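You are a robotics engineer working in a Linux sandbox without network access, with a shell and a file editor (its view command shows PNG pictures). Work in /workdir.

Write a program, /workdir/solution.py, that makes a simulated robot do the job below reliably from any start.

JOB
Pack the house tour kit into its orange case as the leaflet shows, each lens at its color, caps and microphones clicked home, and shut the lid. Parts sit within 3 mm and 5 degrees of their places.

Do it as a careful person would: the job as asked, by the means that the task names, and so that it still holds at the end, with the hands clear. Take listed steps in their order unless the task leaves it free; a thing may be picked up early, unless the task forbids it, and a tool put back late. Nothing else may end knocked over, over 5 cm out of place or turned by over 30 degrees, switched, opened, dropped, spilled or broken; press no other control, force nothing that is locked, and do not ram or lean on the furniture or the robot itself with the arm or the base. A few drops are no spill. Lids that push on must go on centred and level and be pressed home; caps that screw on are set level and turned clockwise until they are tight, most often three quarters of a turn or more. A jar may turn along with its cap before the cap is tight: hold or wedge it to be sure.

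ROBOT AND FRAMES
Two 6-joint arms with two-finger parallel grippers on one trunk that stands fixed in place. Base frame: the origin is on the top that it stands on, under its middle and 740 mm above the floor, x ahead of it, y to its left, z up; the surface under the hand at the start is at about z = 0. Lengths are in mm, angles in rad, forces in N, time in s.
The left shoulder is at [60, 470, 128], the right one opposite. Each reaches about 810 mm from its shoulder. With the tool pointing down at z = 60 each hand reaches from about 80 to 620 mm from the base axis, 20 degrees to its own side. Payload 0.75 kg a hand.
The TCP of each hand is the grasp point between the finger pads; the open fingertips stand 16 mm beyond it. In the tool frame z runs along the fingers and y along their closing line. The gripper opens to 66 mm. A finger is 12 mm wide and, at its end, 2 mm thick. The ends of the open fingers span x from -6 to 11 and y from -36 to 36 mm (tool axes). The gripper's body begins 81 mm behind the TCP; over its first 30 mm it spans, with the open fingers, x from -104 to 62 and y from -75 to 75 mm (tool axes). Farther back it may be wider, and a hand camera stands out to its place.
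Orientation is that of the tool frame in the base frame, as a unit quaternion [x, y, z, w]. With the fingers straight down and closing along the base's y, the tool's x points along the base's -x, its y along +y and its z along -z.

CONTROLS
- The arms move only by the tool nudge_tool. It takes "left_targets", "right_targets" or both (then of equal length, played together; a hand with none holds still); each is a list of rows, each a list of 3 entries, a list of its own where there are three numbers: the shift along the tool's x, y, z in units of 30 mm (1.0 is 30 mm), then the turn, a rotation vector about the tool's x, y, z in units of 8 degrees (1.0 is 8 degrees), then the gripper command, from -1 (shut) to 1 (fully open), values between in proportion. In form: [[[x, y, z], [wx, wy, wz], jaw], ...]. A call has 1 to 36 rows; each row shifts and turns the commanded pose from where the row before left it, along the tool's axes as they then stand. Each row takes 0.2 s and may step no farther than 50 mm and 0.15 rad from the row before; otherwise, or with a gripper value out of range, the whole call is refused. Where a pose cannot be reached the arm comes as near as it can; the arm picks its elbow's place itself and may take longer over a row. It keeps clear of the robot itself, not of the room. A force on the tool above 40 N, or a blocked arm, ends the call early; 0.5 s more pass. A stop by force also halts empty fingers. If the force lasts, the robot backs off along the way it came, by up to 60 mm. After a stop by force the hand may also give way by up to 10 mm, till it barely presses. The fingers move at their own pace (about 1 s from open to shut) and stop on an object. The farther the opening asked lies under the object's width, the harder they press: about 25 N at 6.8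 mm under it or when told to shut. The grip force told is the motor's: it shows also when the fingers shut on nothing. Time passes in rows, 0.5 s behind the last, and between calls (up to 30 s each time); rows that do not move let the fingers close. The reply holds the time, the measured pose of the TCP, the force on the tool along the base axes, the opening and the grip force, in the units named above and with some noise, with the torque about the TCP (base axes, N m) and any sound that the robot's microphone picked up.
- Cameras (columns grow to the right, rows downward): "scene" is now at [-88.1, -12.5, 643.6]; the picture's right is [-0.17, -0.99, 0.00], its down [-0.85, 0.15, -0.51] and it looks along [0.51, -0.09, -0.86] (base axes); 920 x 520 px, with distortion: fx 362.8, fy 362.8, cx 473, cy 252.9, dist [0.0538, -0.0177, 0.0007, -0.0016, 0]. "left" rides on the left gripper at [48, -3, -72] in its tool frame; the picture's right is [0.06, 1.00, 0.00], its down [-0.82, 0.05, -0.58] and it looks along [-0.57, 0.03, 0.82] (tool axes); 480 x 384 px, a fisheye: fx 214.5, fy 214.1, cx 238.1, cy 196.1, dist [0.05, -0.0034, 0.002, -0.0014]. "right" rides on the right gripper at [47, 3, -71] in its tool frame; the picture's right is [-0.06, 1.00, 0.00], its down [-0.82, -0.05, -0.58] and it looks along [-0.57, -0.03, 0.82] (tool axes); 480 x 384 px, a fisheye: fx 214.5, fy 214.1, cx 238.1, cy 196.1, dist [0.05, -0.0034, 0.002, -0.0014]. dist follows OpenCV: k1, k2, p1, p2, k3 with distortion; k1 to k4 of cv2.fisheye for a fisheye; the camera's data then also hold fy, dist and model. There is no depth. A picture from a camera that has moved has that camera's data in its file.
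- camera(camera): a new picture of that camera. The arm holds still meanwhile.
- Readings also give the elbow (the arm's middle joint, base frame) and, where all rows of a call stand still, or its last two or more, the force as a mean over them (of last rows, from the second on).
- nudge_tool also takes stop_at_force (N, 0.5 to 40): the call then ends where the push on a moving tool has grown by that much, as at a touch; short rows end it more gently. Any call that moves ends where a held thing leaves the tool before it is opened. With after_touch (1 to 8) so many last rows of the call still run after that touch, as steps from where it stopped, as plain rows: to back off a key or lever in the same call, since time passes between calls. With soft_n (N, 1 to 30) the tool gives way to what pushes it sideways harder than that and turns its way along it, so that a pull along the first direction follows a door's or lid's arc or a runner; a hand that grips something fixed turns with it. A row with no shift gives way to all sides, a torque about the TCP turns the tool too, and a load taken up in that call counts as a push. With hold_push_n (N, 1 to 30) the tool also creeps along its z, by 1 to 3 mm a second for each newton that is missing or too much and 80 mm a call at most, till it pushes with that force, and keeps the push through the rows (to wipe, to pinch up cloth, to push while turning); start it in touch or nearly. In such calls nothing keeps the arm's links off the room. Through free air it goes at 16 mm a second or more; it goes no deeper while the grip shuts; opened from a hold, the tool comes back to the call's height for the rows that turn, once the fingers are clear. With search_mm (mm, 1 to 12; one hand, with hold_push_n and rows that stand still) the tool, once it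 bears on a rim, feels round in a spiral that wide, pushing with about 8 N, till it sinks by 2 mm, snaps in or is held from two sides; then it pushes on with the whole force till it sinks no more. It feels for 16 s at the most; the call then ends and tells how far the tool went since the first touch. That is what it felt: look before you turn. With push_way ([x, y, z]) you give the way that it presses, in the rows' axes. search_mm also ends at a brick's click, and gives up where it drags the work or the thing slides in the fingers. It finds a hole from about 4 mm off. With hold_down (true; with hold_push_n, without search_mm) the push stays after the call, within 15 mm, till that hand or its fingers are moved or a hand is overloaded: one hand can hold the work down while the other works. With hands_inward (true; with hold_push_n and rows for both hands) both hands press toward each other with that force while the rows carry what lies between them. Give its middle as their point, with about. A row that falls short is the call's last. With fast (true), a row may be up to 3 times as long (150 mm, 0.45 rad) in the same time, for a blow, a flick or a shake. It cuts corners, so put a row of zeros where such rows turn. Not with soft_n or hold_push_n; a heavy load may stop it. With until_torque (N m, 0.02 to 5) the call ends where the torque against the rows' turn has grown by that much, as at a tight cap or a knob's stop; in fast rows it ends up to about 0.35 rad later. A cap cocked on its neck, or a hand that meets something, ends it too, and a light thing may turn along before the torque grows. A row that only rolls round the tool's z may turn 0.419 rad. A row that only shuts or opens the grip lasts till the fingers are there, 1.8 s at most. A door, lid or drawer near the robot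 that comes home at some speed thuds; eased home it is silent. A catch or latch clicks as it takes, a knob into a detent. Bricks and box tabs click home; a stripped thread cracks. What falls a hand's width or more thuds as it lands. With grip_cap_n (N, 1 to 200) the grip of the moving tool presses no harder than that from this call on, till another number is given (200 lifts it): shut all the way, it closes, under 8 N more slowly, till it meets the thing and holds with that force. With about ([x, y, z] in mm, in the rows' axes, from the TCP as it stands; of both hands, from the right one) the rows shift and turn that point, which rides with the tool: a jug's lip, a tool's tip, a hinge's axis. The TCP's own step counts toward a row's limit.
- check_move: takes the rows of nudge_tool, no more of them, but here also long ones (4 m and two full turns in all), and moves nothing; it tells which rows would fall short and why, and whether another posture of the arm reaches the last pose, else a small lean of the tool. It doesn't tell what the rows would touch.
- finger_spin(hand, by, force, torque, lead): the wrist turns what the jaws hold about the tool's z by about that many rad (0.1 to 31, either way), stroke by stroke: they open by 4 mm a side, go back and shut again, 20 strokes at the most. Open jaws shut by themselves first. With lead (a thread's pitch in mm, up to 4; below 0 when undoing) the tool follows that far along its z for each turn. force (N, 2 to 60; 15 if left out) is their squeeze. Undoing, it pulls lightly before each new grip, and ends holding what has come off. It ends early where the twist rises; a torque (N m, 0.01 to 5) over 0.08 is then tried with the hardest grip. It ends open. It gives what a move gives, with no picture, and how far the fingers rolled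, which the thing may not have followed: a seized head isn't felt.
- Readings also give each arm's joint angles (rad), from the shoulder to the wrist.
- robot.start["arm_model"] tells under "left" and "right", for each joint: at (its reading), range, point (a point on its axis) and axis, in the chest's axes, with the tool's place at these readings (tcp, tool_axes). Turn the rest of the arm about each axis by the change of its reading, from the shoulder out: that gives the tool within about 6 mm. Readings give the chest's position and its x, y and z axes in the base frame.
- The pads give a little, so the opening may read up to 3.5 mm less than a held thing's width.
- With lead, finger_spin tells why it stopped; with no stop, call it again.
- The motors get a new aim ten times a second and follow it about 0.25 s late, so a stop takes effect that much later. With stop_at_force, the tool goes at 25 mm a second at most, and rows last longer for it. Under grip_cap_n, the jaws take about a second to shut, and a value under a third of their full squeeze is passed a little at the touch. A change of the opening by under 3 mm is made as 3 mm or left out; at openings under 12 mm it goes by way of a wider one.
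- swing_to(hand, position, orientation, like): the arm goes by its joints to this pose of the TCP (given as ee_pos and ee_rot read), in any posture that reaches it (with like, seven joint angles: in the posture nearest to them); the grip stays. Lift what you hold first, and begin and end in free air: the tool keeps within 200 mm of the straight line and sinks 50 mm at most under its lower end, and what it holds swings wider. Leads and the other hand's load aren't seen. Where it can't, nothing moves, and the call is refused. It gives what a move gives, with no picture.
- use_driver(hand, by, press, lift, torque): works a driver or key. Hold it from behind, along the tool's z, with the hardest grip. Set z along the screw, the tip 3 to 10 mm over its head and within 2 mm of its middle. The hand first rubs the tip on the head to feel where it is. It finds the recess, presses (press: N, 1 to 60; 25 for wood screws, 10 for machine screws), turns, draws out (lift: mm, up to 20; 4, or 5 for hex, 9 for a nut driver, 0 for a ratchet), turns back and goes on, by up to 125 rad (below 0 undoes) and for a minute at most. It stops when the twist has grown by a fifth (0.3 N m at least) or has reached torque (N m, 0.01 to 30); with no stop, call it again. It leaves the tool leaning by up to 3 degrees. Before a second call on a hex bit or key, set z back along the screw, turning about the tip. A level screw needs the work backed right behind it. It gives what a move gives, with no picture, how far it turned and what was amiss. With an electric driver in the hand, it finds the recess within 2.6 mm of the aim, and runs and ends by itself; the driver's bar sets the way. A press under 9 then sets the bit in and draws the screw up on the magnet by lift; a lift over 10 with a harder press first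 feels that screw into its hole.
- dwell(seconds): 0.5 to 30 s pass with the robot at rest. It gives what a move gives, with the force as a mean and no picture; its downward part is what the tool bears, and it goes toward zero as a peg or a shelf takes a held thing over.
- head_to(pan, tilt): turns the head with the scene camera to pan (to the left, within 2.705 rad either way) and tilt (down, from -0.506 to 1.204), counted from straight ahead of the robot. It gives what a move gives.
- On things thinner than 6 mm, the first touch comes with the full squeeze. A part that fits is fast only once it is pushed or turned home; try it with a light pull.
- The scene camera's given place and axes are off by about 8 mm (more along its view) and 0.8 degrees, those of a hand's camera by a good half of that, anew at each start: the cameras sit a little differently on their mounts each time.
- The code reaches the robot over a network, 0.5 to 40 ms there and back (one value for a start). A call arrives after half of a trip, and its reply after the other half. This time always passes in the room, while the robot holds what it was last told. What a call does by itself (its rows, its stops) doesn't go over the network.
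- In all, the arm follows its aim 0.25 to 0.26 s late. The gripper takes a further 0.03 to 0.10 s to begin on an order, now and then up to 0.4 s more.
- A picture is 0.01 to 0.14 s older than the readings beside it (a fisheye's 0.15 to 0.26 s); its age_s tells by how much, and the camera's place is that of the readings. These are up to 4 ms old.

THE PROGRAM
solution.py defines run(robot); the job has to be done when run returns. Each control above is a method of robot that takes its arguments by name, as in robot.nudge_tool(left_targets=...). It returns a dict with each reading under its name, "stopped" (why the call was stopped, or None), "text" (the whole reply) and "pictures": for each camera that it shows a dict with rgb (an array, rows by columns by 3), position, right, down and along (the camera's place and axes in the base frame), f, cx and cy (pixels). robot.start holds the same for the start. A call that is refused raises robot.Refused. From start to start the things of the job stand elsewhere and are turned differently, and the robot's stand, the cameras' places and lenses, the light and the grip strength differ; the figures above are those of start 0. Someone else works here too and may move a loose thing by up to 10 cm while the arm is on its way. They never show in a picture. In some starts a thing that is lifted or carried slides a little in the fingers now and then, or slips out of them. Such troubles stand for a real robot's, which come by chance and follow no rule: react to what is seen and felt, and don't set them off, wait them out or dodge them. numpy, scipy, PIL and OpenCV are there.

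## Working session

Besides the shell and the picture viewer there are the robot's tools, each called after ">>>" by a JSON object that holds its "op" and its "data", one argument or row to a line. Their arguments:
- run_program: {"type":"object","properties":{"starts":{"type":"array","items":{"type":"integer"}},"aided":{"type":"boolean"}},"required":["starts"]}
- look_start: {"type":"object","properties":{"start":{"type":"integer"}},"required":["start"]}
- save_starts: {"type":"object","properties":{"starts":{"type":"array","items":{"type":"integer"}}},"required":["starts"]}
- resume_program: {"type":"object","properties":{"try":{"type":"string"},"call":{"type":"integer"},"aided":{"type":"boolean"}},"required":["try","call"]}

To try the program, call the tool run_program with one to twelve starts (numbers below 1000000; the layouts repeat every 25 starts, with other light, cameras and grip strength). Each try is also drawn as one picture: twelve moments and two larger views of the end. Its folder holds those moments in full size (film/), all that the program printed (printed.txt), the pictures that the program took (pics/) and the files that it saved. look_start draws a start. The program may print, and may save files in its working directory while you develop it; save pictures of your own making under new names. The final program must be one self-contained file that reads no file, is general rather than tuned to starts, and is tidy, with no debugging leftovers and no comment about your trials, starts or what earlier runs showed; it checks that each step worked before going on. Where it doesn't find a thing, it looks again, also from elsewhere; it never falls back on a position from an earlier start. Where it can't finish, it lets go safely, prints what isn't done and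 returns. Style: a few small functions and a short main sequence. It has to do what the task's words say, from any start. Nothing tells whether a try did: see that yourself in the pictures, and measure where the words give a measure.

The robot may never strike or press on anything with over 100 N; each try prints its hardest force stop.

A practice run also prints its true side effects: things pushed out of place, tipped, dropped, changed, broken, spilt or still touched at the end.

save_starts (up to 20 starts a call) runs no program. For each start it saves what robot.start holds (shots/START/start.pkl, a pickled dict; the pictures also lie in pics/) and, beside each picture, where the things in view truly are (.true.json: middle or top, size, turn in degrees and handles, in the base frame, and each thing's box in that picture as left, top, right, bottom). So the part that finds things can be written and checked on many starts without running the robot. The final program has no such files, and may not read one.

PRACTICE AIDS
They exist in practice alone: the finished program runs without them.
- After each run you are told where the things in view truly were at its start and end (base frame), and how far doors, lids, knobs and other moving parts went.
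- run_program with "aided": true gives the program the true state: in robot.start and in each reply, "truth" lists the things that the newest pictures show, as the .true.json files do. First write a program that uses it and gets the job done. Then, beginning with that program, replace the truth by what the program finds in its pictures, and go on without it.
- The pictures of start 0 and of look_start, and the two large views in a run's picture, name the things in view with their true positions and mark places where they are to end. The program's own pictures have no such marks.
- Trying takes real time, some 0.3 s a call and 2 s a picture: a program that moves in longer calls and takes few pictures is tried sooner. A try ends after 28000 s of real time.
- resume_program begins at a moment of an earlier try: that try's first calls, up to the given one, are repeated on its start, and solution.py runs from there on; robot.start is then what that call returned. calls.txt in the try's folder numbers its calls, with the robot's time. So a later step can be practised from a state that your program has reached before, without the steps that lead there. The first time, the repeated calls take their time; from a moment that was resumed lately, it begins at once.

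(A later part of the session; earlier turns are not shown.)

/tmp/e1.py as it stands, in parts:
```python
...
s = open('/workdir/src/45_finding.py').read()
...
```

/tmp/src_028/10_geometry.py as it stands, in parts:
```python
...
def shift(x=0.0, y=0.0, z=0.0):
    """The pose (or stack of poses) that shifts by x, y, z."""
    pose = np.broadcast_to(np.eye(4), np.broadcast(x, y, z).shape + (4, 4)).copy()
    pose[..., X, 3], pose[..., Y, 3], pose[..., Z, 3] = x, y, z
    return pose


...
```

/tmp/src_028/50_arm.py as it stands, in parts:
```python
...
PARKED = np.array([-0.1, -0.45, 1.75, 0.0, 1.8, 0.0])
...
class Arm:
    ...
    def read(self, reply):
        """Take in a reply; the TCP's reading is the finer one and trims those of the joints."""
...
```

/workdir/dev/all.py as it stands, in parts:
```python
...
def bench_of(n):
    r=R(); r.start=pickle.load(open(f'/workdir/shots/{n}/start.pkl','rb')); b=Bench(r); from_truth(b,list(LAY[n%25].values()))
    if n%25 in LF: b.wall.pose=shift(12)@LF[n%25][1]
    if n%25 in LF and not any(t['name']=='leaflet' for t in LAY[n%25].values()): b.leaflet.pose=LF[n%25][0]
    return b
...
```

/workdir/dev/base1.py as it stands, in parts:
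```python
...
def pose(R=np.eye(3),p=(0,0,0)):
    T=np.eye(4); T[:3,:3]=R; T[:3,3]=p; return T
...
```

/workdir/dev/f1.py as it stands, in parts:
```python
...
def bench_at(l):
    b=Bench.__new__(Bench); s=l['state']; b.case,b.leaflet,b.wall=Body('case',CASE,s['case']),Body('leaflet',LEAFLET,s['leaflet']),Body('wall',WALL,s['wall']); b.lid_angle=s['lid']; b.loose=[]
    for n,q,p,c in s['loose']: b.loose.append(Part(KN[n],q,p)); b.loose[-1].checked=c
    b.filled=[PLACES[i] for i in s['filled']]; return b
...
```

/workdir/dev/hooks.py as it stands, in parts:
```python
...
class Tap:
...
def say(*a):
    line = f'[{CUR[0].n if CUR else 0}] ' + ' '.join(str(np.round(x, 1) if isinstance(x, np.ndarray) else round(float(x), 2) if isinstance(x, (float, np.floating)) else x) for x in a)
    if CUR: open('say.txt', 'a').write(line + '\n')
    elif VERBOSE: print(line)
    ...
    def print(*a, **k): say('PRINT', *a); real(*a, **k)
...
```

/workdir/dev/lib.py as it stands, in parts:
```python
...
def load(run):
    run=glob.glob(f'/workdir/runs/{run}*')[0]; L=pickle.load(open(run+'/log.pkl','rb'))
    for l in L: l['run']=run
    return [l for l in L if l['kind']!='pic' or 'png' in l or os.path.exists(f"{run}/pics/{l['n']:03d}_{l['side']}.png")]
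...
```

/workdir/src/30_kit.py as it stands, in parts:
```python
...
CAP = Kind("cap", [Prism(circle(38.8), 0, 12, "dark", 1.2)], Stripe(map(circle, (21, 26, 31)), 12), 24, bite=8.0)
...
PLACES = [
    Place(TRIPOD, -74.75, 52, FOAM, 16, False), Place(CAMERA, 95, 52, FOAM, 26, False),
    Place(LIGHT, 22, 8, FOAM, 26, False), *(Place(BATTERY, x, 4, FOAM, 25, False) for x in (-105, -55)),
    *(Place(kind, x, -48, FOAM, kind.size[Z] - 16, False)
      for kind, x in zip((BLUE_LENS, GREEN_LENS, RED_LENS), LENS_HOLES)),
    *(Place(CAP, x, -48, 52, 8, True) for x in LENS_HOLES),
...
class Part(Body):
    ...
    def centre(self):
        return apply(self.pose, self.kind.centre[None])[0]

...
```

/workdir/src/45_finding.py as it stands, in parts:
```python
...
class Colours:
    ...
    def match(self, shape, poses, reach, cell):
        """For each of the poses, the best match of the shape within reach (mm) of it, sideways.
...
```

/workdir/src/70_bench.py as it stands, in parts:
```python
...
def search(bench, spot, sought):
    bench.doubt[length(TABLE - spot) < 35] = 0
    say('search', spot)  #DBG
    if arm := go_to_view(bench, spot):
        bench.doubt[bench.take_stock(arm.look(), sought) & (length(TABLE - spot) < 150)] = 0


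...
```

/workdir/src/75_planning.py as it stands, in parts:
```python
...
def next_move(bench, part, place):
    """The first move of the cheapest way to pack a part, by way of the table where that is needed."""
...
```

```bash
cd /workdir && cat dev/log.sh dev/seg.sh; echo; grep -n "MOVE light" runs/029_start227/say.txt | head; grep -v "home\|  case\|sink" runs/029_start227/say.txt | sed -n '/MOVE light/,/FAILED light/p' | cut -c1-200 | head -40; echo ======; tail -32 runs/029_start248/say.txt | cut -c1-220; echo =====; tail -5 runs/029_start247/say.txt | cut -c1-200; tail -3 runs/029_start247/printed.txt; tail -3 runs/029_start247/calls.txt | cut -c1-200; ls -la runs/029_start247
```

```text
#!/bin/bash
# log.sh RUN FROM TO [level]  : level 0 = main lines, 2 = all
f=$(ls -d /workdir/runs/$1*|head -1)/say.txt
awk -v a=$2 -v b=$3 -v l=${4:-0} '{n=substr($1,2)+0; if(n>=a&&n<=b){ s=$0; sub(/^\[[0-9]+\] /,"",s); match(s,/^ */); if(RLENGTH<=l){gsub(/ +/," ");gsub(/\[ /,"[");gsub(/\. /," ");gsub(/\.\]/,"]"); print substr($0,1,230)}}}' $f
#!/bin/bash
# seg.sh RUN pattern nth before after level
n=$(grep "$2" /workdir/runs/$1*/say.txt | sed -n "${3:-1}p" | sed 's/^[^[]*\[\([0-9]*\)\].*/\1/'); /workdir/dev/log.sh $1 $((n-${4:-30})) $((n+${5:-0})) ${6:-0}

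98:[127] MOVE light right 22.0 via 0 267.6
117:[151] MOVE light right 22.0 packs 0 302.5
[127] MOVE light right 22.0 via 0 267.6
[130] examine 0.83 3.0 E 4 4 -1 y1
[139] grip 22.0 21.1 [ 0.7 -0.3  0.1  0.2 -0.1  0. ]
[149] put down [ 1.9  1.2 -0.9]
[151] MOVE light right 22.0 packs 0 302.5
[154] examine 0.79 4.6 E 2 1 -1 y-0
[163] grip 22.0 21.1 [-0.4 -0.6  0.5 -0.1 -0.2  0.1]
[169] OFFER (0, 0) [-0.  -0.2  2.2  0.1 -0.2  0. ] T 1.7 0.0 z32.0 yaw 0 tilt 0
[173] MISSED [-0.8 -0.2 -5.5 -0.   0.1 -0.2] T 1.7 0.0 z23.0 yaw 0 tilt 3
[178] OFFER (0, 0) [ 0.2 -0.2  5.7  0.   0.1 -0.1] T 3.0 -0.5 z34.0 yaw 0 tilt 3
[186] MISSED [-2.8  0.6 -7.7  0.1  0.7 -0.2] T 1.3 1.0 z19.0 yaw 0 tilt 6
[194] OFFER (1.2, 0) [-1.1  0.6  5.2  0.  -0.  -0.3] T 2.6 0.4 z32.0 yaw 0 tilt 7
[201] MISSED [-3.3  0.6 -9.8  0.   0.6  0.1] T 0.4 0.6 z16.0 yaw 0 tilt 9
[208] OFFER (-1.2, 0) [ 1.3 -0.4  7.1 -0.   0.1  0.2] T 5.2 -0.8 z33.0 yaw 0 tilt 10
[217] MISSED [ -2.7   0.7 -12.5   0.2   0.9   0.1] T 2.6 0.4 z11.0 yaw 0 tilt 15
[227] OFFER (0, 1.2) [-0.2 -2.7  6.3 -0.1 -0.1 -0.1] T 4.6 -2.1 z29.0 yaw 0 tilt 16
[230] MISSED [-1.4 -2.4  2.3 -0.1  0.3  0. ] T 3.7 -2.4 z26.0 yaw 0 tilt 15
[234] OFFER (0, -1.2) [ 0.3  1.1  7.5 -0.   0.1  0.1] T 4.5 1.1 z31.0 yaw 0 tilt 15
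[247] IN [ -3.9   0.4 -17.    0.    1.3  -0.2] T 2.6 0.4 z5.0 yaw 0 tilt 21
[250] BOTTOM 5.2 False T 1.3 1.0 z-1.0 yaw 0 tilt 27
[253] SITS 0.62 [ 2.8 -0.2  6.1] T 1.3 1.0 z-1.0 yaw 0 tilt 27
[260] PRESSED 16.27 False
[265] survey 0.93 [ 0.4 -0.6 -1.2  0.  -0.3 -0.1]
[265] stock 11 []
[273] PRESSED 17.84 False
[278] survey 0.93 [ 1.1 -0.4 -1.5 -0.3  0.1  0. ]
[278] stock 11 []
[285] PRESSED 17.4 False
[290] stock 10 [('battery', 0.98, 'E 4 2 0 y-0')]
[290] inspected battery 0.98 E 4 2 0 y-0
[290] MOVE battery right 13.0 packs 30 516.7
[293] examine 0.98 1.6 E 2 2 1 y-0
[300] grip 13.0 12.1 [ 0.7 -0.  -0.9  0.  -0.2 -0.1]
[303] FORCED battery case
[303] PRINT Setback: forced drop.
[308] survey 0.93 [ 0.5 -0.3 -1.1 -0.4  0.2  0. ]
[308] stock 10 []
[314] stray 0.64 [-39.3 -42.5  56. ] [ 0.  0. -1.] E 2 1 1 y89 TILT
[317] stray 1.02 [-39.4 -42.5  56. ] [0. 0. 1.] E 1 2 0 y-1
[317] truth [([162.0, 181.0, 21.0], 0), ([-37.0, -43.0, 56.0], 0)]
======
[1075]    home [ 0.  -1.6 -1.4]
[1076]    home [ 0.1 -0.5 -1.3]
[1076] OFFER (1.2, 0) [ 1.7  0.2  3.7 -0.  -0.2  0.2] T 0.0 0.6 z20.0 yaw 0 tilt 0
[1077]    sink 2.5 [ 0.2  0.2 -2.1] -0.2 
[1078]    sink 5.0 [ 0.2  0.4 -4.3] -0.4 
[1079]    sink 7.5 [ 0.1  0.2 -6.6] -1.4 
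[1080]    sink 10.0 [ 0.1 -0.  -8.5] -0.2 
[1081]    sink 12.5 [  0.1  -0.3 -11.8] -0.9 
[1082]    sink 15.0 [ -0.1  -0.1 -15.1] -1.1 
[1083]    sink 17.5 [ -0.    0.1 -17.4] -1.0 
[1084]    sink 20.0 [ -0.1  -0.6 -19.3] 2.0 
[1085]    sink 22.4 [  0.1  -0.3 -19.4] 4.4 
[1086]    sink 24.7 [  0.7   0.5 -19.4] 9.9 
[1086] IN [  1.    0.9 -15.7   0.2   0.2  -0.1] T -0.1 1.6 z1.0 yaw 0 tilt 1
[1087] HEARD heard: snap
[1087]    sink 2.5 [-0.1 -0.3 -0.9] 11.7 heard: snap
[1087] BOTTOM -2.6 True T 0.0 0.6 z0.0 yaw 0 tilt 0
[1089] lowest 3 9.56 right
[1093] lid 0.67 [-0.1 -0.2 -1.5]
[1094]    home [-0.2  1.3 -0.9]
[1095]    sink 4.0 [-0.2  0.  -7.1] 1.2 
[1096]    sink 6.0 [-0.1 -0.2 -8.2] 1.1 
[1097]    sink 7.2 [ -0.   -0.4 -10.2] 1.6 
[1100] lid [ 2.1 -0.4 -2.1] 59.8
[1101] lid [ 5.6 -0.7  1.6] 59.8
[1102] lid [ 3.4 -1.1  0.7] 59.8
[1103]    sink 2.5 [-0.1  0.2 -1.7] -0.5 
[1104]    sink 5.0 [-0.7 -0.1 -5.1] -1.4 
[1105] HEARD heard: click
[1105]    sink 7.5 [-0.9  0.1 -7.7] -0.8 heard: click
[1105] lid end [  0.7 -97.   59.1] 59.8
[1108] HEARD heard: click
=====
[733]   slide [-0.8 -0.5 -0. ] 21.1 [-6.4 10.5  0.6]
[737]   case 0 0.78 [-0.6  1.4  0.7]
[737]   case 9 0.78 [-0.6  1.4  0.7]
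[737]   case 36 0.78 [-0.6  1.4  0.7]
[737] slid [-1.5 -1.7  0.8 -0.2 -0.2  0.3]
Setback: no red lens is to be found.
Setback: no red lens is to be found.
FAILED red lens no red lens is to be found
735 1668.3 s nudge_tool
736 1670.5 s nudge_tool
737 1670.5 s camera
total 41760
drwxr-xr-x  4 agent agent     4096 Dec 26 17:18 .
drwxr-xr-x 98 agent agent     4096 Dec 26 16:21 ..
-rw-r--r--  1 agent agent    16429 Jan  1  1970 calls.txt
drwxr-xr-x  2 agent agent     4096 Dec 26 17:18 film
-rw-r--r--  1 agent agent  1426670 Jan  1  1970 film.png
-rw-r--r--  1 agent agent 41128288 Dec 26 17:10 log.pkl
drwxr-xr-x  2 agent agent    12288 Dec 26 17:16 pics
-rw-r--r--  1 agent agent      257 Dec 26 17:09 printed.txt
-rw-r--r--  1 agent agent    23724 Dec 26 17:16 say.txt
-rw-r--r--  1 agent agent   119881 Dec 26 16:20 solution.py
```

```bash
cd /workdir; ls dev | tr '\n' ' '; dev/log.sh 029_start247 690 740 0 | tail -12; dev/log.sh 029_start227 100 165 0
```

```text
addlay.py aims.pkl all.py ba0.pkl base0.py base1.py c1.py c2.py c3.py c4.py cam0.py closeups.py colours.py d1.py d2.py d3.py d4.py d5.py d6.py depths.py dettest.py ed.py f1.py f2.pkl f2.py f3.py f4.py finger.pkl finger_ba.py fixedshow.py foam_ba.py fp.py g1.py g2.py g3.py h1.py h10.py h2.py h3.py h4.py h5.py h6.pkl h6.py h7.py h8.pkl h8.py h9.py holderr.py holdset.pkl holdset.py hooks.py j1.py j2.py j3.py k1.py kin_fit.py layouts.pkl leaflets.pkl lf_found.pkl lib.py lidshow.py log.sh maps.py mont.py o1.py p1.py p2.py parts.pkl parttest.py pics.py plandiag.py plantest.py plantest2.py replay.py s1.py s2.py scenetest.py seg.sh shapefit.py slips.py st.py stray.py t1.py t10.py t2.py t3.py t4.py t5.py t6.py t7.py t8.py t9.py tmpl.py topview.py tr.py vis0.py x1.py x10.py x2.py x3.py x4.py x5.py x6.py x7.py x8.py x9.py [690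] grip 38.8 37.4 [0 -0.3 0.5 0.3 -0.4 -0.2]
[698] OFFER (0, 0) [0 0.4 5 0.2 -0 0.1] T 1.1 0.3 z14.0 yaw 0 tilt 0
[706] IN [-0.2 -1.6 -8.3 -0.6 0.3 0.1] T 0.8 -1.7 z1.0 yaw 0 tilt 0
[708] HEARD heard: snap
[708] BOTTOM -1.7 True T -0.2 -1.5 z0.0 yaw 0 tilt 0
[710] SLIDE [50 -75 0 0 0 -0] right 22.0
[737] slid [-1.5 -1.7 0.8 -0.2 -0.2 0.3]
[106] OFFER (0, 0) [-0.3 -0.4 5.1 0.1 -0.1 0.3] T 0.0 0.8 z33.0 yaw 0 tilt 0
[121] IN [-0.9 -0.4 -28.1 0 -0.2 -0.1] T 0.0 0.8 z0.0 yaw 0 tilt 0
[121] BOTTOM -2.1 False T 0.0 0.8 z0.0 yaw 0 tilt 0
[124] SITS 0.66 [-0.2 -0.2 -1 ] T 0.0 0.8 z0.0 yaw 0 tilt 0
[127] stock 11 [('light', 0.84, 'E 2 5 0 y0')]
[127] inspected light 0.84 E 2 5 0 y0
[127] MOVE light right 22.0 via 0 267.6
[130] examine 0.83 3.0 E 4 4 -1 y1
[139] grip 22.0 21.1 [0.7 -0.3 0.1 0.2 -0.1 0 ]
[149] put down [1.9 1.2 -0.9]
[151] MOVE light right 22.0 packs 0 302.5
[154] examine 0.79 4.6 E 2 1 -1 y-0
[163] grip 22.0 21.1 [-0.4 -0.6 0.5 -0.1 -0.2 0.1]
```

```bash
cd /workdir && cat > dev/st2.py <<'EOF'
import glob,re,sys,collections,numpy as np
rows=[];bott=[]
for f in sorted(sum((glob.glob(f'/workdir/runs/{r}*/say.txt') for r in sys.argv[1:]),[])):
    seq=[];kind=None
    def flush(end):
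        global seq
        if seq: rows.append((kind,f.split('/')[-2][-3:],seq,end))
        seq=[]
    for l in open(f):
        n=l.split()[0]
        if m:=re.search(r'MOVE (\w+)',l): flush('?'); kind=m[1]
        if m:=re.search(r'(OFFER|MISSED|IN) .*?\[([^\]]*)\] T (\S+) (\S+) z(\S+) yaw (\S+) tilt (\d+)',l):
            v=[float(x) for x in m[2].split()]; seq.append((m[1],v[2],float(m[3]),float(m[4]),int(m[7]),n,v[0],v[1]))
        if m:=re.search(r'BOTTOM (\S+) (\S+) T \S+ \S+ z(\S+) yaw \S+ tilt (\d+)',l): bott.append((kind,float(m[1]),m[2],float(m[3]),int(m[4]),f.split('/')[-2][-3:],n)); flush('in')
        if 'PRINT' in l: flush(l.split('Setback:')[-1].strip()[-14:])
print(len(rows),'insertions')
for kind,run,seq,end in rows:
    ms=[s for s in seq if s[0]=='MISSED']
    if len(ms)>=1 and kind not in('microphone','cap') or len(ms)>3 or seq[0][4]>2:
        print(kind,run,seq[0][5],f'first {seq[0][2]:.1f},{seq[0][3]:.1f} t{seq[0][4]} |',' '.join(f'{s[1]:.0f}/{s[4]}' for s in ms),end)
print([b for b in bott if (b[1]>=1.5 and b[2]=='False') or b[3]>1.5 or b[4]>2])
EOF
python3 dev/st2.py 026 028 029
```

```text
Traceback (most recent call last):
  File "/workdir/dev/st2.py", line 10, in <module>
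    n=l.split()[0]
      ~~~~~~~~~^^^
IndexError: list index out of range
```

```bash
cd /workdir && sed -i 's/n=l.split()\[0\]/n=l.split(" ")[0]/' dev/st2.py && python3 dev/st2.py 026 028 029
```

```text
336 insertions
tripod 200 [61] first 3.5,0.0 t0 | -1/0 -2/1 -3/3 -4/2 -3/3 -4/2 -3/4 in
cap 203 [497] first 0.6,-1.1 t3 |  in
green 204 [424] first 0.8,3.3 t1 | 1/0 in
microphone 204 [760] first -1.6,-0.3 t0 | -2/0 -3/0 -3/0 -2/0 -2/0 -3/0 in
battery 205 [196] first -1.5,0.5 t0 | -2/0 in
light 208 [155] first 1.1,0.3 t1 | -3/2 -4/3 in
microphone 208 [649] first 1.3,-0.5 t0 | -1/0 -2/0 -2/0 -1/0 -1/0 -2/1 -2/0 -1/0 oes not go in.
tripod 209 [80] first 3.5,-0.4 t0 | -3/1 -5/3 -5/6 in
microphone 209 [874] first -1.6,-0.2 t1 | -0/1 0/0 1/0 0/0 1/0 1/0 1/0 in
red 210 [382] first 0.7,-0.8 t0 | -3/0 -3/1 -2/1 -3/1 in
tripod 214 [69] first 1.9,-0.9 t0 | -2/1 in
battery 215 [171] first 0.1,0.5 t0 | -1/0 in
tripod 219 [85] first 2.9,-1.0 t91 | -2/91 -2/90 in
light 219 [205] first -1.5,-0.5 t1 | -3/1 -3/1 in
light 227 [169] first 1.7,0.0 t0 | -6/3 -8/6 -10/9 -12/15 2/15 in
blue 227 [672] first -2.1,0.5 t1 | -1/0 in
red 227 [831] first 4.9,2.5 t0 | -1/3 -2/6 -2/6 -1/6 -1/6 -1/6 -2/7 -1/8 oes not go in.
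microphone 227 [1444] first 0.6,0.1 t0 | -5/0 -4/0 -4/0 -4/0 in
tripod 231 [101] first 3.7,0.0 t90 | 1/90 0/90 0/90 -0/90 -0/90 0/90 0/90 -5/90 oes not go in.
tripod 231 [219] first 3.7,-1.0 t90 | -4/90 -4/90 -5/90 -5/90 -1/90 -5/90 -2/90 -5/90 oes not go in.
tripod 231 [339] first 2.7,0.0 t90 |  in
camera 231 [432] first 0.0,0.5 t1 | -2/1 in
charger 231 [1096] first -1.0,-1.0 t0 | 0/1 -0/1 -0/1 in
microphone 231 [1384] first 0.5,0.0 t0 | -2/0 -2/1 -1/0 -1/0 -1/0 -0/0 -1/0 -0/0 oes not go in.
microphone 231 [1504] first -1.5,0.0 t0 | 0/0 1/0 -0/0 1/0 0/0 0/0 4/0 4/0 oes not go in.
battery 232 [271] first 0.1,0.8 t4 |  in
cap 232 [832] first 1.2,0.9 t4 |  in
tripod 236 [78] first 2.9,-1.1 t178 | -4/172 -6/170 -6/170 -6/170 1/179 1/179 1/179 -1/178 oes not go in.
tripod 236 [201] first 3.8,-0.0 t178 |  in
light 236 [452] first 2.7,-0.7 t11 | -2/11 -3/11 -3/11 -2/11 2/0 3/1 in
battery 236 [688] first -0.3,0.1 t0 | -2/0 in
red 238 [932] first 2.1,-3.1 t7 | -0/8 -1/10 -2/12 -1/12 -1/13 -0/13 -1/14 -0/14 oes not go in.
tripod 241 [65] first 1.9,0.6 t1 | 0/1 in
light 241 [276] first -3.2,-1.6 t3 | -2/3 -2/3 -2/3 -3/4 -3/5 -3/5 -3/5 -3/5 oes not go in.
blue 241 [707] first -1.2,-4.0 t12 | -4/12 -5/12 -5/12 -5/12 -4/12 -4/12 -6/13 -4/12 oes not go in.
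red 241 [937] first -0.5,3.0 t1 | -2/1 in
camera 243 [153] first -0.8,-0.1 t0 | -3/0 in
green 245 [560] first -0.0,0.6 t0 | -3/0 in
charger 245 [967] first 0.6,0.7 t0 | -5/0 -5/0 -0/0 -6/1 -2/3 -4/3 -3/4 -5/4 oes not go in.
charger 245 [1077] first 0.6,0.7 t1 | -5/1 -5/1 -1/1 -6/2 -2/2 -0/0 0/0 -5/0 oes not go in.
charger 245 [1182] first 0.1,-0.6 t1 | -4/1 -4/1 -4/1 -4/1 -5/0 -5/1 1/1 0/1 oes not go in.
charger 245 [1283] first 0.6,0.7 t0 | -4/0 -4/0 1/0 -4/1 -4/1 1/0 0/0 1/0 oes not go in.
charger 245 [1391] first -0.3,0.3 t1 | -1/1 -5/0 -0/1 -5/0 -5/1 -1/0 -4/5 -6/5 oes not go in.
microphone 246 [1032] first -0.3,-0.5 t1 | -3/1 -2/1 -2/0 -2/0 -2/0 -2/0 -1/0 -2/0 oes not go in.
[('cap', 2.2, 'True', -1.0, 4, '203', '[504]'), ('cap', 0.2, 'True', -1.0, 3, '203', '[571]'), ('battery', 3.0, 'False', 0.0, 0, '204', '[254]'), ('tripod', 1.6, 'False', 2.0, 1, '205', '[88]'), ('light', 0.4, 'False', 1.0, 3, '208', '[193]'), ('tripod', 1.2, 'False', 0.0, 4, '209', '[120]'), ('cap', 0.2, 'True', -1.0, 4, '215', '[403]'), ('charger', 2.1, 'False', 2.0, 0, '217', '[496]'), ('tripod', -0.9, 'False', 0.0, 90, '219', '[113]'), ('light', 5.2, 'False', -1.0, 27, '227', '[250]'), ('tripod', -1.3, 'False', 0.0, 90, '231', '[349]'), ('cap', 0.8, 'True', -1.0, 4, '231', '[1009]'), ('battery', 7.4, 'False', 0.0, 3, '232', '[287]'), ('cap', 1.9, 'True', -2.0, 9, '232', '[718]'), ('tripod', 1.9, 'False', 0.0, 180, '236', '[211]'), ('light', 2.9, 'False', 0.0, 1, '236', '[536]'), ('battery', 0.5, 'False', 2.0, 0, '236', '[713]'), ('charger', 1.4, 'False', 2.0, 0, '236', '[1004]'), ('battery', 1.6, 'False', 0.0, 0, '238', '[450]'), ('light', 4.2, 'False', 0.0, 0, '243', '[213]'), ('cap', 0.2, 'True', -1.0, 3, '245', '[787]'), ('battery', 1.8, 'False', 0.0, 1, '248', '[231]')]
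```

```bash
cd /workdir && for r in runs/029*; do echo "== ${r: -3}"; grep "FORCED\|stray\|\] truth\|CLEAR\|PRINT" $r/say.txt | grep -v "forced drop" | python3 -c "
import sys,re
out=''
for l in sys.stdin:
    l=re.sub(r' +',' ',l.strip()); n,l=l.split(' ',1)
    if l.startswith('FORCED'): out+=('\n' if 'case' in l else ' || ')+n+l[6:]+':' 
    elif l.startswith('stray'): m=re.match(r'stray (\S+) \[([^\]]*)\] \[([^\]]*)\] ?(.*)',l); out+=' '+m[1]+'@'+','.join(str(round(float(x))) for x in m[2].split())
    elif l.startswith('truth'): out+=' T'+''.join(f'{x}' for x in [(*map(int,p),t) for p,t in eval(l[6:]) if abs(p[0])<165 and abs(p[1])<125 and not(p[1]>-51 and p[1]<-45 and t<3 and p[2] in(49,50,46,45))]).replace(' ','')
    elif l.startswith('CLEAR'): out+=' CLEAR'
    else: out+=' !'+('NOVIEW' if 'a view' in l else 'notfound' if 'be found' in l else 'missed' if 'missed' in l else 'slip' if 'left the tool' in l else 'FAILED' if 'FAILED' in l else 'notin' if 'not go in' in l else l[15:45])
print(out.strip())
"; done
```

```text
== 227
!the tripod is not where it was !the light does not go home. !the light does not go home. !the light does not go home. !FAILED
[303] battery case: 0.64@-39,-42,56 1.02@-39,-42,56 T(-37,-43,56,0) CLEAR
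[428] battery case:
[515] blue lens case: 0.44@85,-48,29 !NOVIEW 0.33@-114,-48,38 0.31@-112,-42,35 T(-105,-45,45,134) !notfound 0.61@-107,-45,46 0.52@-108,-44,46 T(-105,-45,46,134) CLEAR
[739] red lens case: 0.52@97,-49,37 0.56@98,-49,36 T(99,-53,36,90) CLEAR !notin
[1277] microphone case: 0.39@-50,-49,50 0.38@-51,-48,50 T(55,-17,48,90)(68,-51,46,0) !notfound 0.77@-72,48,36 0.6@-69,46,48 0.46@-70,46,48 T(54,-16,47,90)(67,-51,45,0) CLEAR !missed 0.66@53,-14,48 0.63@53,-14,48 T(55,-16,48,90) CLEAR !the left arm was stopped: stop !the left arm was stopped: stop !the left arm was stopped: stop !the left arm was stopped: stop ! the left arm was stopped: sto
== 231
[55] tripod case: !notin !notin
[369] camera case: 0.68@42,11,57 0.85@42,11,57 T(45,18,57,0) CLEAR !slip
[560] battery case: 1.05@-52,15,42 1.12@-51,15,42 T(-48,24,43,90) CLEAR || [687] battery table:
[863] cap case: 0.47@4,-47,42 0.4@6,-47,27 !NOVIEW 0.83@-85,47,35 0.46@-124,8,49 0.52@-124,8,49 T(-121,16,49,25) CLEAR || [973] cap table: || [1064] charger table:
[1172] microphone case:
[1301] microphone case: 0.63@70,-10,43 0.64@71,-10,43 T(69,-40,46,0)(73,-1,43,90) CLEAR !notin !notin
== 232
[86] camera case: 0.33@107,49,47 0.69@104,40,47 T(106,47,50,62) CLEAR !missed 0.68@89,51,44 0.6@94,48,54 T(96,49,45,46) CLEAR !missed 0.98@91,43,48 1.01@90,43,49 T(92,47,48,75) CLEAR !missed 0.48@92,44,42 0.57@92,44,42 T(93,49,45,90) !notfound !notfound
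[319] battery case: 1.07@-54,-19,42 1.16@-54,-20,42 T(-53,-14,43,90)(-103,11,32,0) CLEAR
[576] cap case: 0.55@97,-46,16 !NOVIEW 0.74@-43,-34,42 0.59@-43,-35,42 T(-40,-29,52,33) CLEAR 0.96@71,35,40 0.91@71,35,40 T(-101,-41,51,0) CLEAR !missed
[739] cap case: 0.49@87,-45,19 !NOVIEW 0.63@-25,-85,12 !NOVIEW 0.52@-85,-55,17 !NOVIEW 0.52@-13,-45,59 0.64@-14,-44,59 T(-102,-41,50,0)(-47,-41,50,0)(-11,-38,60,6) CLEAR
[908] microphone case: !the lid does not click shut. !the lid does not click shut. !the lid does not click shut. !the lid does not click shut. ! the lid does not click shut.
== 236
|| [54] tripod table: !notin
[272] light case: 1.14@26,-18,57 1.19@26,-18,57 T(27,-14,57,0) CLEAR !slip !slip !slip !slip || [654] battery table: !slip || [901] cap table:
[1071] microphone case: 0.56@5,-49,50 0.56@73,-62,58 0.54@72,-62,59 T(72,-58,60,0) CLEAR 0.58@5,-46,50 0.38@-51,-46,50 0.27@7,-48,54 T(67,-44,46,0)
== 237
!notfound
[257] battery case: 0.74@82,-50,17 !NOVIEW 0.99@-78,39,56 0.96@-78,39,56 T(-80,36,68,0) CLEAR
[395] battery case: 0.7@85,-48,15 !NOVIEW 0.87@-51,-58,42 1.05@-50,-57,42 T(-105,1,31,0)(-50,-60,43,90) CLEAR
[606] red lens case: 0.57@-56,-14,64 0.5@-55,-14,64 T(-56,-18,62,47) CLEAR || [732] cap table: !the cap is not where it was se
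[938] microphone case: 0.43@58,49,40 0.38@61,51,30 T(36,-69,51,180) 0.65@-53,-47,52 0.56@34,-64,50 0.54@35,-64,50 T(35,-68,50,180)(66,-52,46,0) CLEAR
[1118] microphone case: 0.61@59,54,31 !NOVIEW 0.74@57,50,43 0.49@59,50,37 T(59,-65,115,1)(65,-51,46,0) CLEAR !the microphone is not where it 0.48@-103,-44,50 0.53@-105,-46,50 T(59,-66,115,1)(66,-52,46,0) CLEAR !missed !notfound !notfound
== 238
!slip || [104] camera table: !missed !missed !the camera is not where it was !missed !missed
[273] light case: 0.58@81,31,57 0.7@82,31,57 T(77,29,57,0) CLEAR
[365] battery case: 0.62@84,-47,20 !NOVIEW 0.72@-102,-24,42 0.91@-101,-24,42 T(-103,-26,43,90) CLEAR
[494] battery case: !notfound !notfound !notfound !the battery is not where it wa !FAILED
[710] green lens case: 0.85@-40,-2,53 0.98@-40,-2,53 T(-43,-4,53,89) CLEAR !slip 0.8@-79,-17,53 0.71@-79,-17,53 T(-81,-20,53,90) CLEAR
[848] red lens case: 0.94@10,9,74 1.0@9,9,73 T(6,7,74,0) CLEAR !slip 0.87@10,7,73 0.91@10,6,73 T(8,6,74,0) CLEAR !notin
[1099] cap case: 0.76@12,-46,42 0.75@13,-46,42 T(-87,-23,52,144) CLEAR !slip !notfound !notfound !notfound !notfound !notfound !notfound
[1423] charger case: 0.78@40,-69,49 0.95@41,-68,49 T(38,-69,49,0) CLEAR || [1526] microphone table: !missed !missed !missed !missed !missed !missed !the right arm was stopped: sto !the right arm was stopped: sto !the right arm was stopped: sto !the right arm was stopped: sto ! the right arm was stopped: st
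== 241
[164] light case: 0.99@5,-36,47 0.93@5,-36,47 T(6,-33,47,90) CLEAR !notin
[464] battery case: 1.51@-38,-36,42 1.49@-38,-36,42 T(-38,-36,43,90)(-104,5,32,0) CLEAR !the blue lens does not sit in  0.71@-113,-51,30 !NOVIEW 0.57@-96,-54,27 !NOVIEW 0.21@-97,-47,43 0.45@-105,-43,35 0.55@-104,-44,35 T(-104,-47,35,0) CLEAR !notin
[982] cap case: 0.79@-96,-73,50 0.82@-96,-74,50 T(-96,-72,50,29) CLEAR || [1092] cap table:
[1146] cap case: 0.53@-34,-87,19 !NOVIEW 0.52@-15,-82,34 0.57@-19,-76,42 T(-19,-75,41,0) CLEAR
[1255] charger case: 0.45@44,-73,56 0.68@45,-72,57 T(46,-70,60,19) CLEAR
== 243
[92] camera case: 0.64@94,46,57 0.71@93,45,57 T(92,42,57,0) CLEAR
[244] battery case: 0.75@-71,11,56 0.93@-71,12,56 T(-70,9,56,0) CLEAR
[383] blue lens case: 0.33@-47,-46,50 0.6@-47,-46,49 T(-48,-48,48,118) CLEAR !missed 0.53@-49,-40,51 0.37@-48,-42,45 T(-46,-48,47,121) !notfound 0.67@-41,-37,53 0.67@-40,-39,53 T(-47,-49,47,121) CLEAR !slip 0.37@-48,-42,44 0.66@-53,-41,39 T(-47,-48,47,128) !the left arm fell short. !FAILED
[555] green lens case: 0.71@-47,-37,51 0.32@-47,-40,43 T !notfound 0.7@-42,-45,41 0.29@-41,-41,39 T !notfound 0.59@-54,-39,40 0.34@-50,-40,45 T !notfound 0.42@-42,-33,51 0.41@-42,-36,51 T CLEAR !missed !missed || [900] charger table:
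[1018] microphone case: !the lid does not click shut. !the lid does not click shut. !the lid does not click shut. !the lid does not click shut. ! the lid does not click shut.
== 245
!the light is not where it was 
[228] battery case: !notfound
[466] blue lens case: 1.4@-68,-36,53 1.36@-68,-36,53 T(-72,-35,54,0) CLEAR || [600] red lens table:
[696] cap case: 0.88@-37,-14,49 0.82@-38,-14,48 T(-41,-13,51,149) CLEAR !missed
[854] cap case: 0.59@-109,-45,42 0.5@-110,-46,41 T(-109,-47,51,0)(67,-45,34,154)(-54,-47,51,0) CLEAR !the cap is not where it was se !the cap is not where it was se !the cap is not where it was se !FAILED !notin !notin !notin !notin !notin !FAILED
== 246
[91] camera case: 0.65@89,35,57 0.74@89,27,57 T(88,23,56,0) CLEAR
[183] light case: 0.81@58,17,57 0.87@59,17,57 T(58,13,57,0) CLEAR
[279] battery case: 0.55@-78,11,56 0.85@-77,11,56 T(-79,7,56,0) CLEAR
[377] battery case: 0.66@88,-47,18 !NOVIEW 0.55@19,25,37 0.6@-49,-47,44 0.58@-48,-46,46 T(-106,1,32,0)(-52,-50,46,59) CLEAR || [488] blue lens table:
[572] green lens case: 0.57@-73,-28,50 0.65@-73,-27,57 T(-74,-31,57,32) CLEAR !the cap is not where it was se
[742] cap case: 0.51@-77,-58,34 0.55@-79,-55,56 0.51@-80,-55,60 T(-105,-51,50,0)(-80,-58,60,7) CLEAR 0.49@-108,-44,43 0.44@-109,-44,41 T(-50,-52,50,0)(-105,-51,50,0) CLEAR !the left arm was stopped: stop !notin
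== 247
[199] battery case: 0.98@11,64,53 0.96@11,64,53 T(13,63,54,90)(-102,3,32,0) CLEAR
[356] green lens case: 0.68@-17,-26,51 0.86@-18,-27,51 T(-16,-28,51,0) CLEAR
[441] red lens case: 0.32@96,-44,47 0.32@96,-46,47 T(98,-47,44,122) !notfound 0.65@-43,-44,37 0.39@-44,-46,39 T(98,-46,44,122) !notfound 0.43@98,-43,50 0.39@96,-45,45 T(98,-48,45,122) !notfound 0.35@97,-44,44 0.29@105,-34,42 0.35@97,-44,44 T(98,-46,44,122) !notfound !notfound
== 248
|| [184] battery table: !the battery is not where it wa !notfound
[407] battery case: 1.12@-61,14,42 1.13@-61,12,42 T(-59,16,42,90)(-103,8,31,0) CLEAR || [585] green lens table: !notfound
[992] microphone case: 0.62@107,-33,50 0.62@101,-35,61 0.52@101,-35,60 T(67,-45,45,0)(102,-33,59,0) CLEAR
```

```bash
cd /workdir && tail -12 runs/029_start237/say.txt | cut -c1-180; echo; dev/log.sh 029_start236 272 452 0 | grep -v "stray\|truth\|survey" | cut -c1-150; echo; dev/log.sh 029_start238 104 230 0 | grep -v "survey" | cut -c1-150 | head -40
```

```text
[1264]    home [ 0.6  0.7 -1.7]
[1265]    sink 4.0 [-0.2 -0.3 -4. ] -0.4 
[1266]    sink 8.0 [-0.5 -0.8 -8.7] -1.4 
[1269] lid [-1.1  0.5 -0.9] 59.8
[1270] lid [1.2 0.5 1. ] 60.0
[1271] lid [-0.7  0.2  1.5] 59.8
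[1272]    sink 2.5 [-0.2 -0.3 -1.4] 0.2 
[1273]    sink 5.0 [-0.7 -0.3 -4.6] 0.3 
[1274]    sink 7.5 [-1.1 -0.4 -7.1] 0.5 
[1275] HEARD heard: click
[1275]    sink 10.0 [-1.4 -0.4 -9.8] 0.1 heard: click
[1275] lid end [   0.3 -101.9   57.8] 59.8

[272] FORCED light case
[272] PRINT Setback: forced drop.
[277] stock 10 [('green lens', 0.66, 'E -3 2 0 y0')]
[286] CLEAR light left 34.27 0 E -4 1 -0 y0
[295] grip 22.0 21.1 [0 -1 -0.6 0 0 0 ]
[303] put down [1.5 -0.6 3.6]
[308] stock 10 [('light', 0.86, 'E -3 0 -0 y-1'), ('green lens', 0.66, 'E -3 2 0 y0')]
[308] inspected light 0.86 E -3 0 -0 y-1
[311] way up 0.82 [1.48, -0.06] [-0 -0 1] E -3 0 -0 y-1
[311] MOVE light left 22.0 packs 0 614.6
[314] examine 0.76 1.1 E -3 1 -1 y-1
[321] grip 22.0 21.1 [-0.8 0 0.4 -0 -0.3 0.1]
[322] PRINT Setback: the left arm was stopped: stopped in row 8 (left hand): the held thing left the tool; the commanded pose is now the measured one.
[327] stock 10 [('light', 0.87, 'E -2 1 0 y-37 TILT'), ('green lens', 0.66, 'E -3 2 0 y0')]
[330] stock 10 [('light', 0.79, 'E -3 -0 -1 y-38 TILT'), ('green lens', 0.66, 'E -3 2 0 y0')]
[330] inspected light 0.79 E -3 -0 -1 y-38 TILT
[333] way up 0.79 [-0.05, 1.48] [0.3 0.9 -0 ] E -3 -0 -1 y-38 TILT
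[333] MOVE light left 42.0 via 15 653.2
[336] examine 0.79 0.7 E -3 -0 -1 y142 TILT
[343] grip 42.0 41.0 [-0.5 -1 0 0 -0.2 -0.2]
[353] put down [1.2 -0.4 -1.8]
[358] way up 0.76 [1.55, -0.06] [-0.7 -0.7 -0 ] E -5 1 0 y90 TILT
[358] MOVE light left 42.0 via 45 689.9
[361] examine 0.83 1.8 E -2 -0 -2 y90 TILT
[369] grip 42.0 41.0 [0.6 0.5 -0.4 -0.1 0.1 0.1]
[371] PRINT Setback: the left arm was stopped: stopped in row 13 (left hand): the held thing left the tool; the commanded pose is now the measured one
[376] stock 10 [('light', 0.87, 'E -3 1 0 y163 TILT'), ('green lens', 0.67, 'E -3 2 0 y0')]
[379] stock 10 [('light', 0.67, 'E -2 2 -0 y160 TILT'), ('green lens', 0.67, 'E -3 2 0 y0')]
[379] inspected light 0.67 E -2 2 -0 y160 TILT
[382] way up 0.67 [-0.02, 0.87] [1 -0.2 0 ] E -2 2 -0 y160 TILT
[382] MOVE light left 42.0 via 45 735.0
[385] examine 0.77 3.7 E -3 0 -1 y-18 TILT
[392] grip 42.0 41.0 [-0.4 -0.8 -0.6 -0.1 0.4 -0 ]
[394] PRINT Setback: the left arm was stopped: stopped in row 8 (left hand): the held thing left the tool; the commanded pose is now the measured one.
[399] stock 10 [('light', 0.85, 'E -1 3 0 y-107 TILT'), ('green lens', 0.67, 'E -3 2 0 y0')]
[402] stock 10 [('light', 0.75, 'E -3 1 -2 y-100 TILT'), ('green lens', 0.67, 'E -3 2 0 y0')]
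[402] inspected light 0.75 E -3 1 -2 y-100 TILT
[405] way up 0.77 [-0.05, 1.5] [0.8 0.6 0 ] E -3 1 -2 y-100 TILT
[405] MOVE light left 42.0 via 45 779.2
[408] examine 0.88 1.3 E -2 0 -2 y80 TILT
[415] grip 42.0 41.0 [-1.7 -0.3 -0.3 0 -0.2 -0 ]
[424] put down [0.9 1 -1.1]
[429] way up 0.8 [1.49, -0.06] [-0.7 0.7 0 ] E -3 1 0 y135 TILT
[429] MOVE light left 22.0 packs 60 819.9
[432] examine 0.81 3.3 E -2 -1 -1 y134 TILT
[440] grip 22.0 21.1 [-0.5 -0 -0.1 -0.1 -0.5 -0.1]
[452] OFFER (0, 0) [-3.4 0.8 -0.9 0.2 0.6 -0.1] T 2.7 -0.7 z16.0 yaw 0 tilt 11

[104] FORCED camera table
[104] PRINT Setback: forced drop.
[109] stock 11 [('camera', 0.72, 'E 2 -2 2 y-143 TILT'), ('green lens', 0.69, 'E 2 -1 0 y0')]
[112] stock 11 [('camera', 0.67, 'E -1 -5 1 y24 TILT'), ('green lens', 0.69, 'E 2 -1 0 y0')]
[112] inspected camera 0.67 E -1 -5 1 y24 TILT
[115] way up 0.62 [0.0, 0.96] [0.3 -0.9 -0 ] E -1 -5 1 y24 TILT
[115] MOVE camera right 58.0 via 30 264.3
[118] examine 0.64 4.9 E 1 -4 -1 y-156 TILT
[125] grip 58.0 60.7 [-1.1 0.5 0 0.2 -0.1 0.2]
[127] PRINT Setback: the grip missed the camera.
[131] stock 11 [('green lens', 0.7, 'E 2 -1 0 y0'), ('camera', 0.7, 'E 2 -2 2 y-143 TILT')]
[132] stock 11 [('green lens', 0.7, 'E 2 -1 0 y0'), ('camera', 0.7, 'E 2 -2 2 y-143 TILT')]
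[135] stock 11 [('green lens', 0.7, 'E 2 -1 0 y0'), ('camera', 0.61, 'E -2 -5 1 y-154 TILT')]
[135] inspected camera 0.61 E -2 -5 1 y-154 TILT
[135] search [420 -150 12]
[138] stock 12 [('green lens', 0.7, 'E 2 -1 0 y0')]
[138] search [510 0 12]
[142] stock 12 [('green lens', 0.7, 'E 2 -1 0 y0')]
[142] search [540 -270 12]
[145] stock 12 [('green lens', 0.7, 'E 2 -1 0 y0')]
[145] search [540 -480 12]
[148] stock 12 [('green lens', 0.7, 'E 2 -1 0 y0')]
[148] search [360 -150 12]
[151] stock 12 [('green lens', 0.7, 'E 2 -1 0 y0')]
[151] search [480 540 12]
[155] stock 12 [('green lens', 0.7, 'E 2 -1 0 y0')]
[155] search [360 90 12]
[158] stock 12 [('green lens', 0.7, 'E 2 -1 0 y0')]
[158] search [-60 -30 12]
[162] stock 12 [('green lens', 0.7, 'E 2 -1 0 y0')]
[162] search [360 -30 12]
[162] search [0 300 12]
[166] stock 12 [('green lens', 0.78, 'E 5 -1 0 y0')]
[166] search [90 90 12]
[169] stock 13 []
[173] way up 0.65 [1.08, 0.0] [-0.3 0.9 0 ] E -2 -5 1 y-154 TILT
[173] MOVE camera right 58.0 via 30 394.4
[176] examine 0.61 5.7 E 1 -4 -0 y-156 TILT
[184] grip 58.0 60.9 [0.9 -0.4 0.1 0 -0.1 0.4]
[186] PRINT Setback: the grip missed the camera.
```

View /workdir/runs/029_start237/film.png

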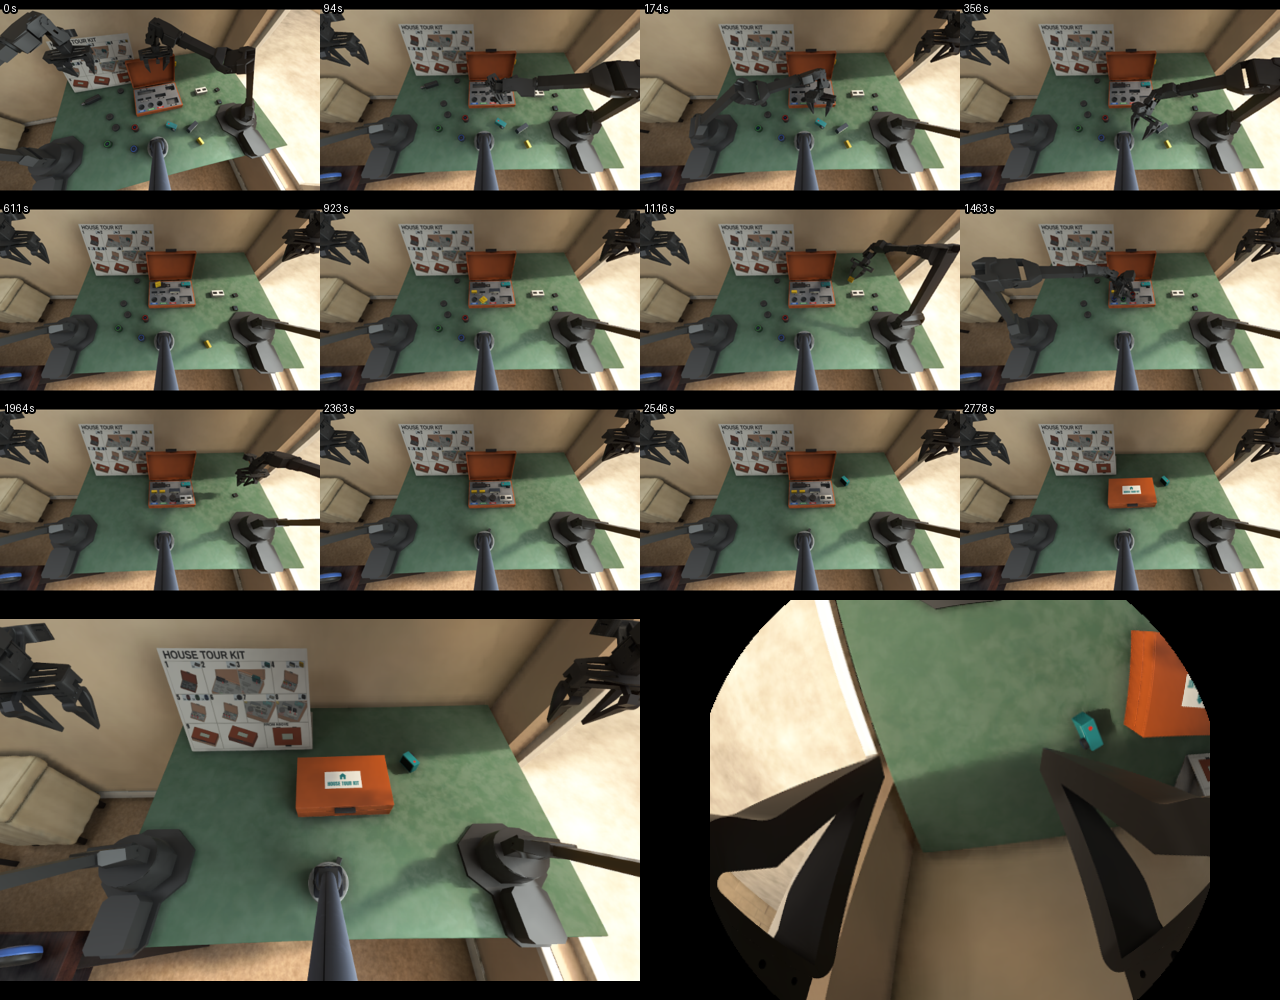

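```bash
cd /workdir && cat > dev/r247.py <<'EOF'
__name__='x'
exec(open('/workdir/dev/f1.py').read())
import resource
L=load('029_start247'); l=[x for x in L if x['kind']=='pic'][-1]; b=bench_of(22); s=bench_at(l)
for k in ('case','leaflet','wall','loose','filled'): setattr(b,k,getattr(s,k))
b.filled.append(PLACES[8]); b.case.pose=b.case.pose@shift(50-1.5,-75-1.7)
for a in b.arms:
    m=[x for x in L if x['kind']=='pic' and x['side']==a.side][-1]; a.offsets=m['offsets']; a.readings=PARKED.copy()
print(l['n'],[(p.name,p.centre.round(),p.checked,round(p.pose[2,2],1)) for p in b.loose])
for p in b.loose:
    if p.kind is CAP:
        t0=time.time(); m=next_move(b,p,PLACES[9]); print(p.centre,m.arm.side,m.packs,time.time()-t0,resource.getrusage(0).ru_maxrss/1e3,'MB')
EOF
OMP_NUM_THREADS=1 timeout 300 python3 dev/r247.py; dev/log.sh 029_start247 640 712 0 | grep -v "stock\|search" | tail -8; free -m
```

```text
695 [('cap', array([302., 124.,   6.]), True, np.float64(1.0)), ('cap', array([205., 101.,   6.]), True, np.float64(1.0)), ('microphone', array([ 105., -348.,    7.]), np.True_, np.float64(-0.0)), ('charger', array([ 510., -187.,   14.]), np.True_, np.float64(1.0)), ('microphone', array([  76., -231.,    7.]), np.True_, np.float64(0.0))]
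[301.51 123.71   6.15] left False 11.870790719985962 944.56 MB
[204.97 101.24   6.18] left False 11.866788387298584 944.56 MB
[682] MOVE cap left 38.8 packs 30 1556.1
[685] examine 0.81 0.7 E -1 1 -0 y0
[690] grip 38.8 37.4 [0 -0.3 0.5 0.3 -0.4 -0.2]
[698] OFFER (0, 0) [0 0.4 5 0.2 -0 0.1] T 1.1 0.3 z14.0 yaw 0 tilt 0
[706] IN [-0.2 -1.6 -8.3 -0.6 0.3 0.1] T 0.8 -1.7 z1.0 yaw 0 tilt 0
[708] HEARD heard: snap
[708] BOTTOM -1.7 True T -0.2 -1.5 z0.0 yaw 0 tilt 0
[710] SLIDE [50 -75 0 0 0 -0] right 22.0
               total        used        free      shared  buff/cache   available
Mem:            3984         448        3381          13         392        3536
Swap:              0           0           0
```

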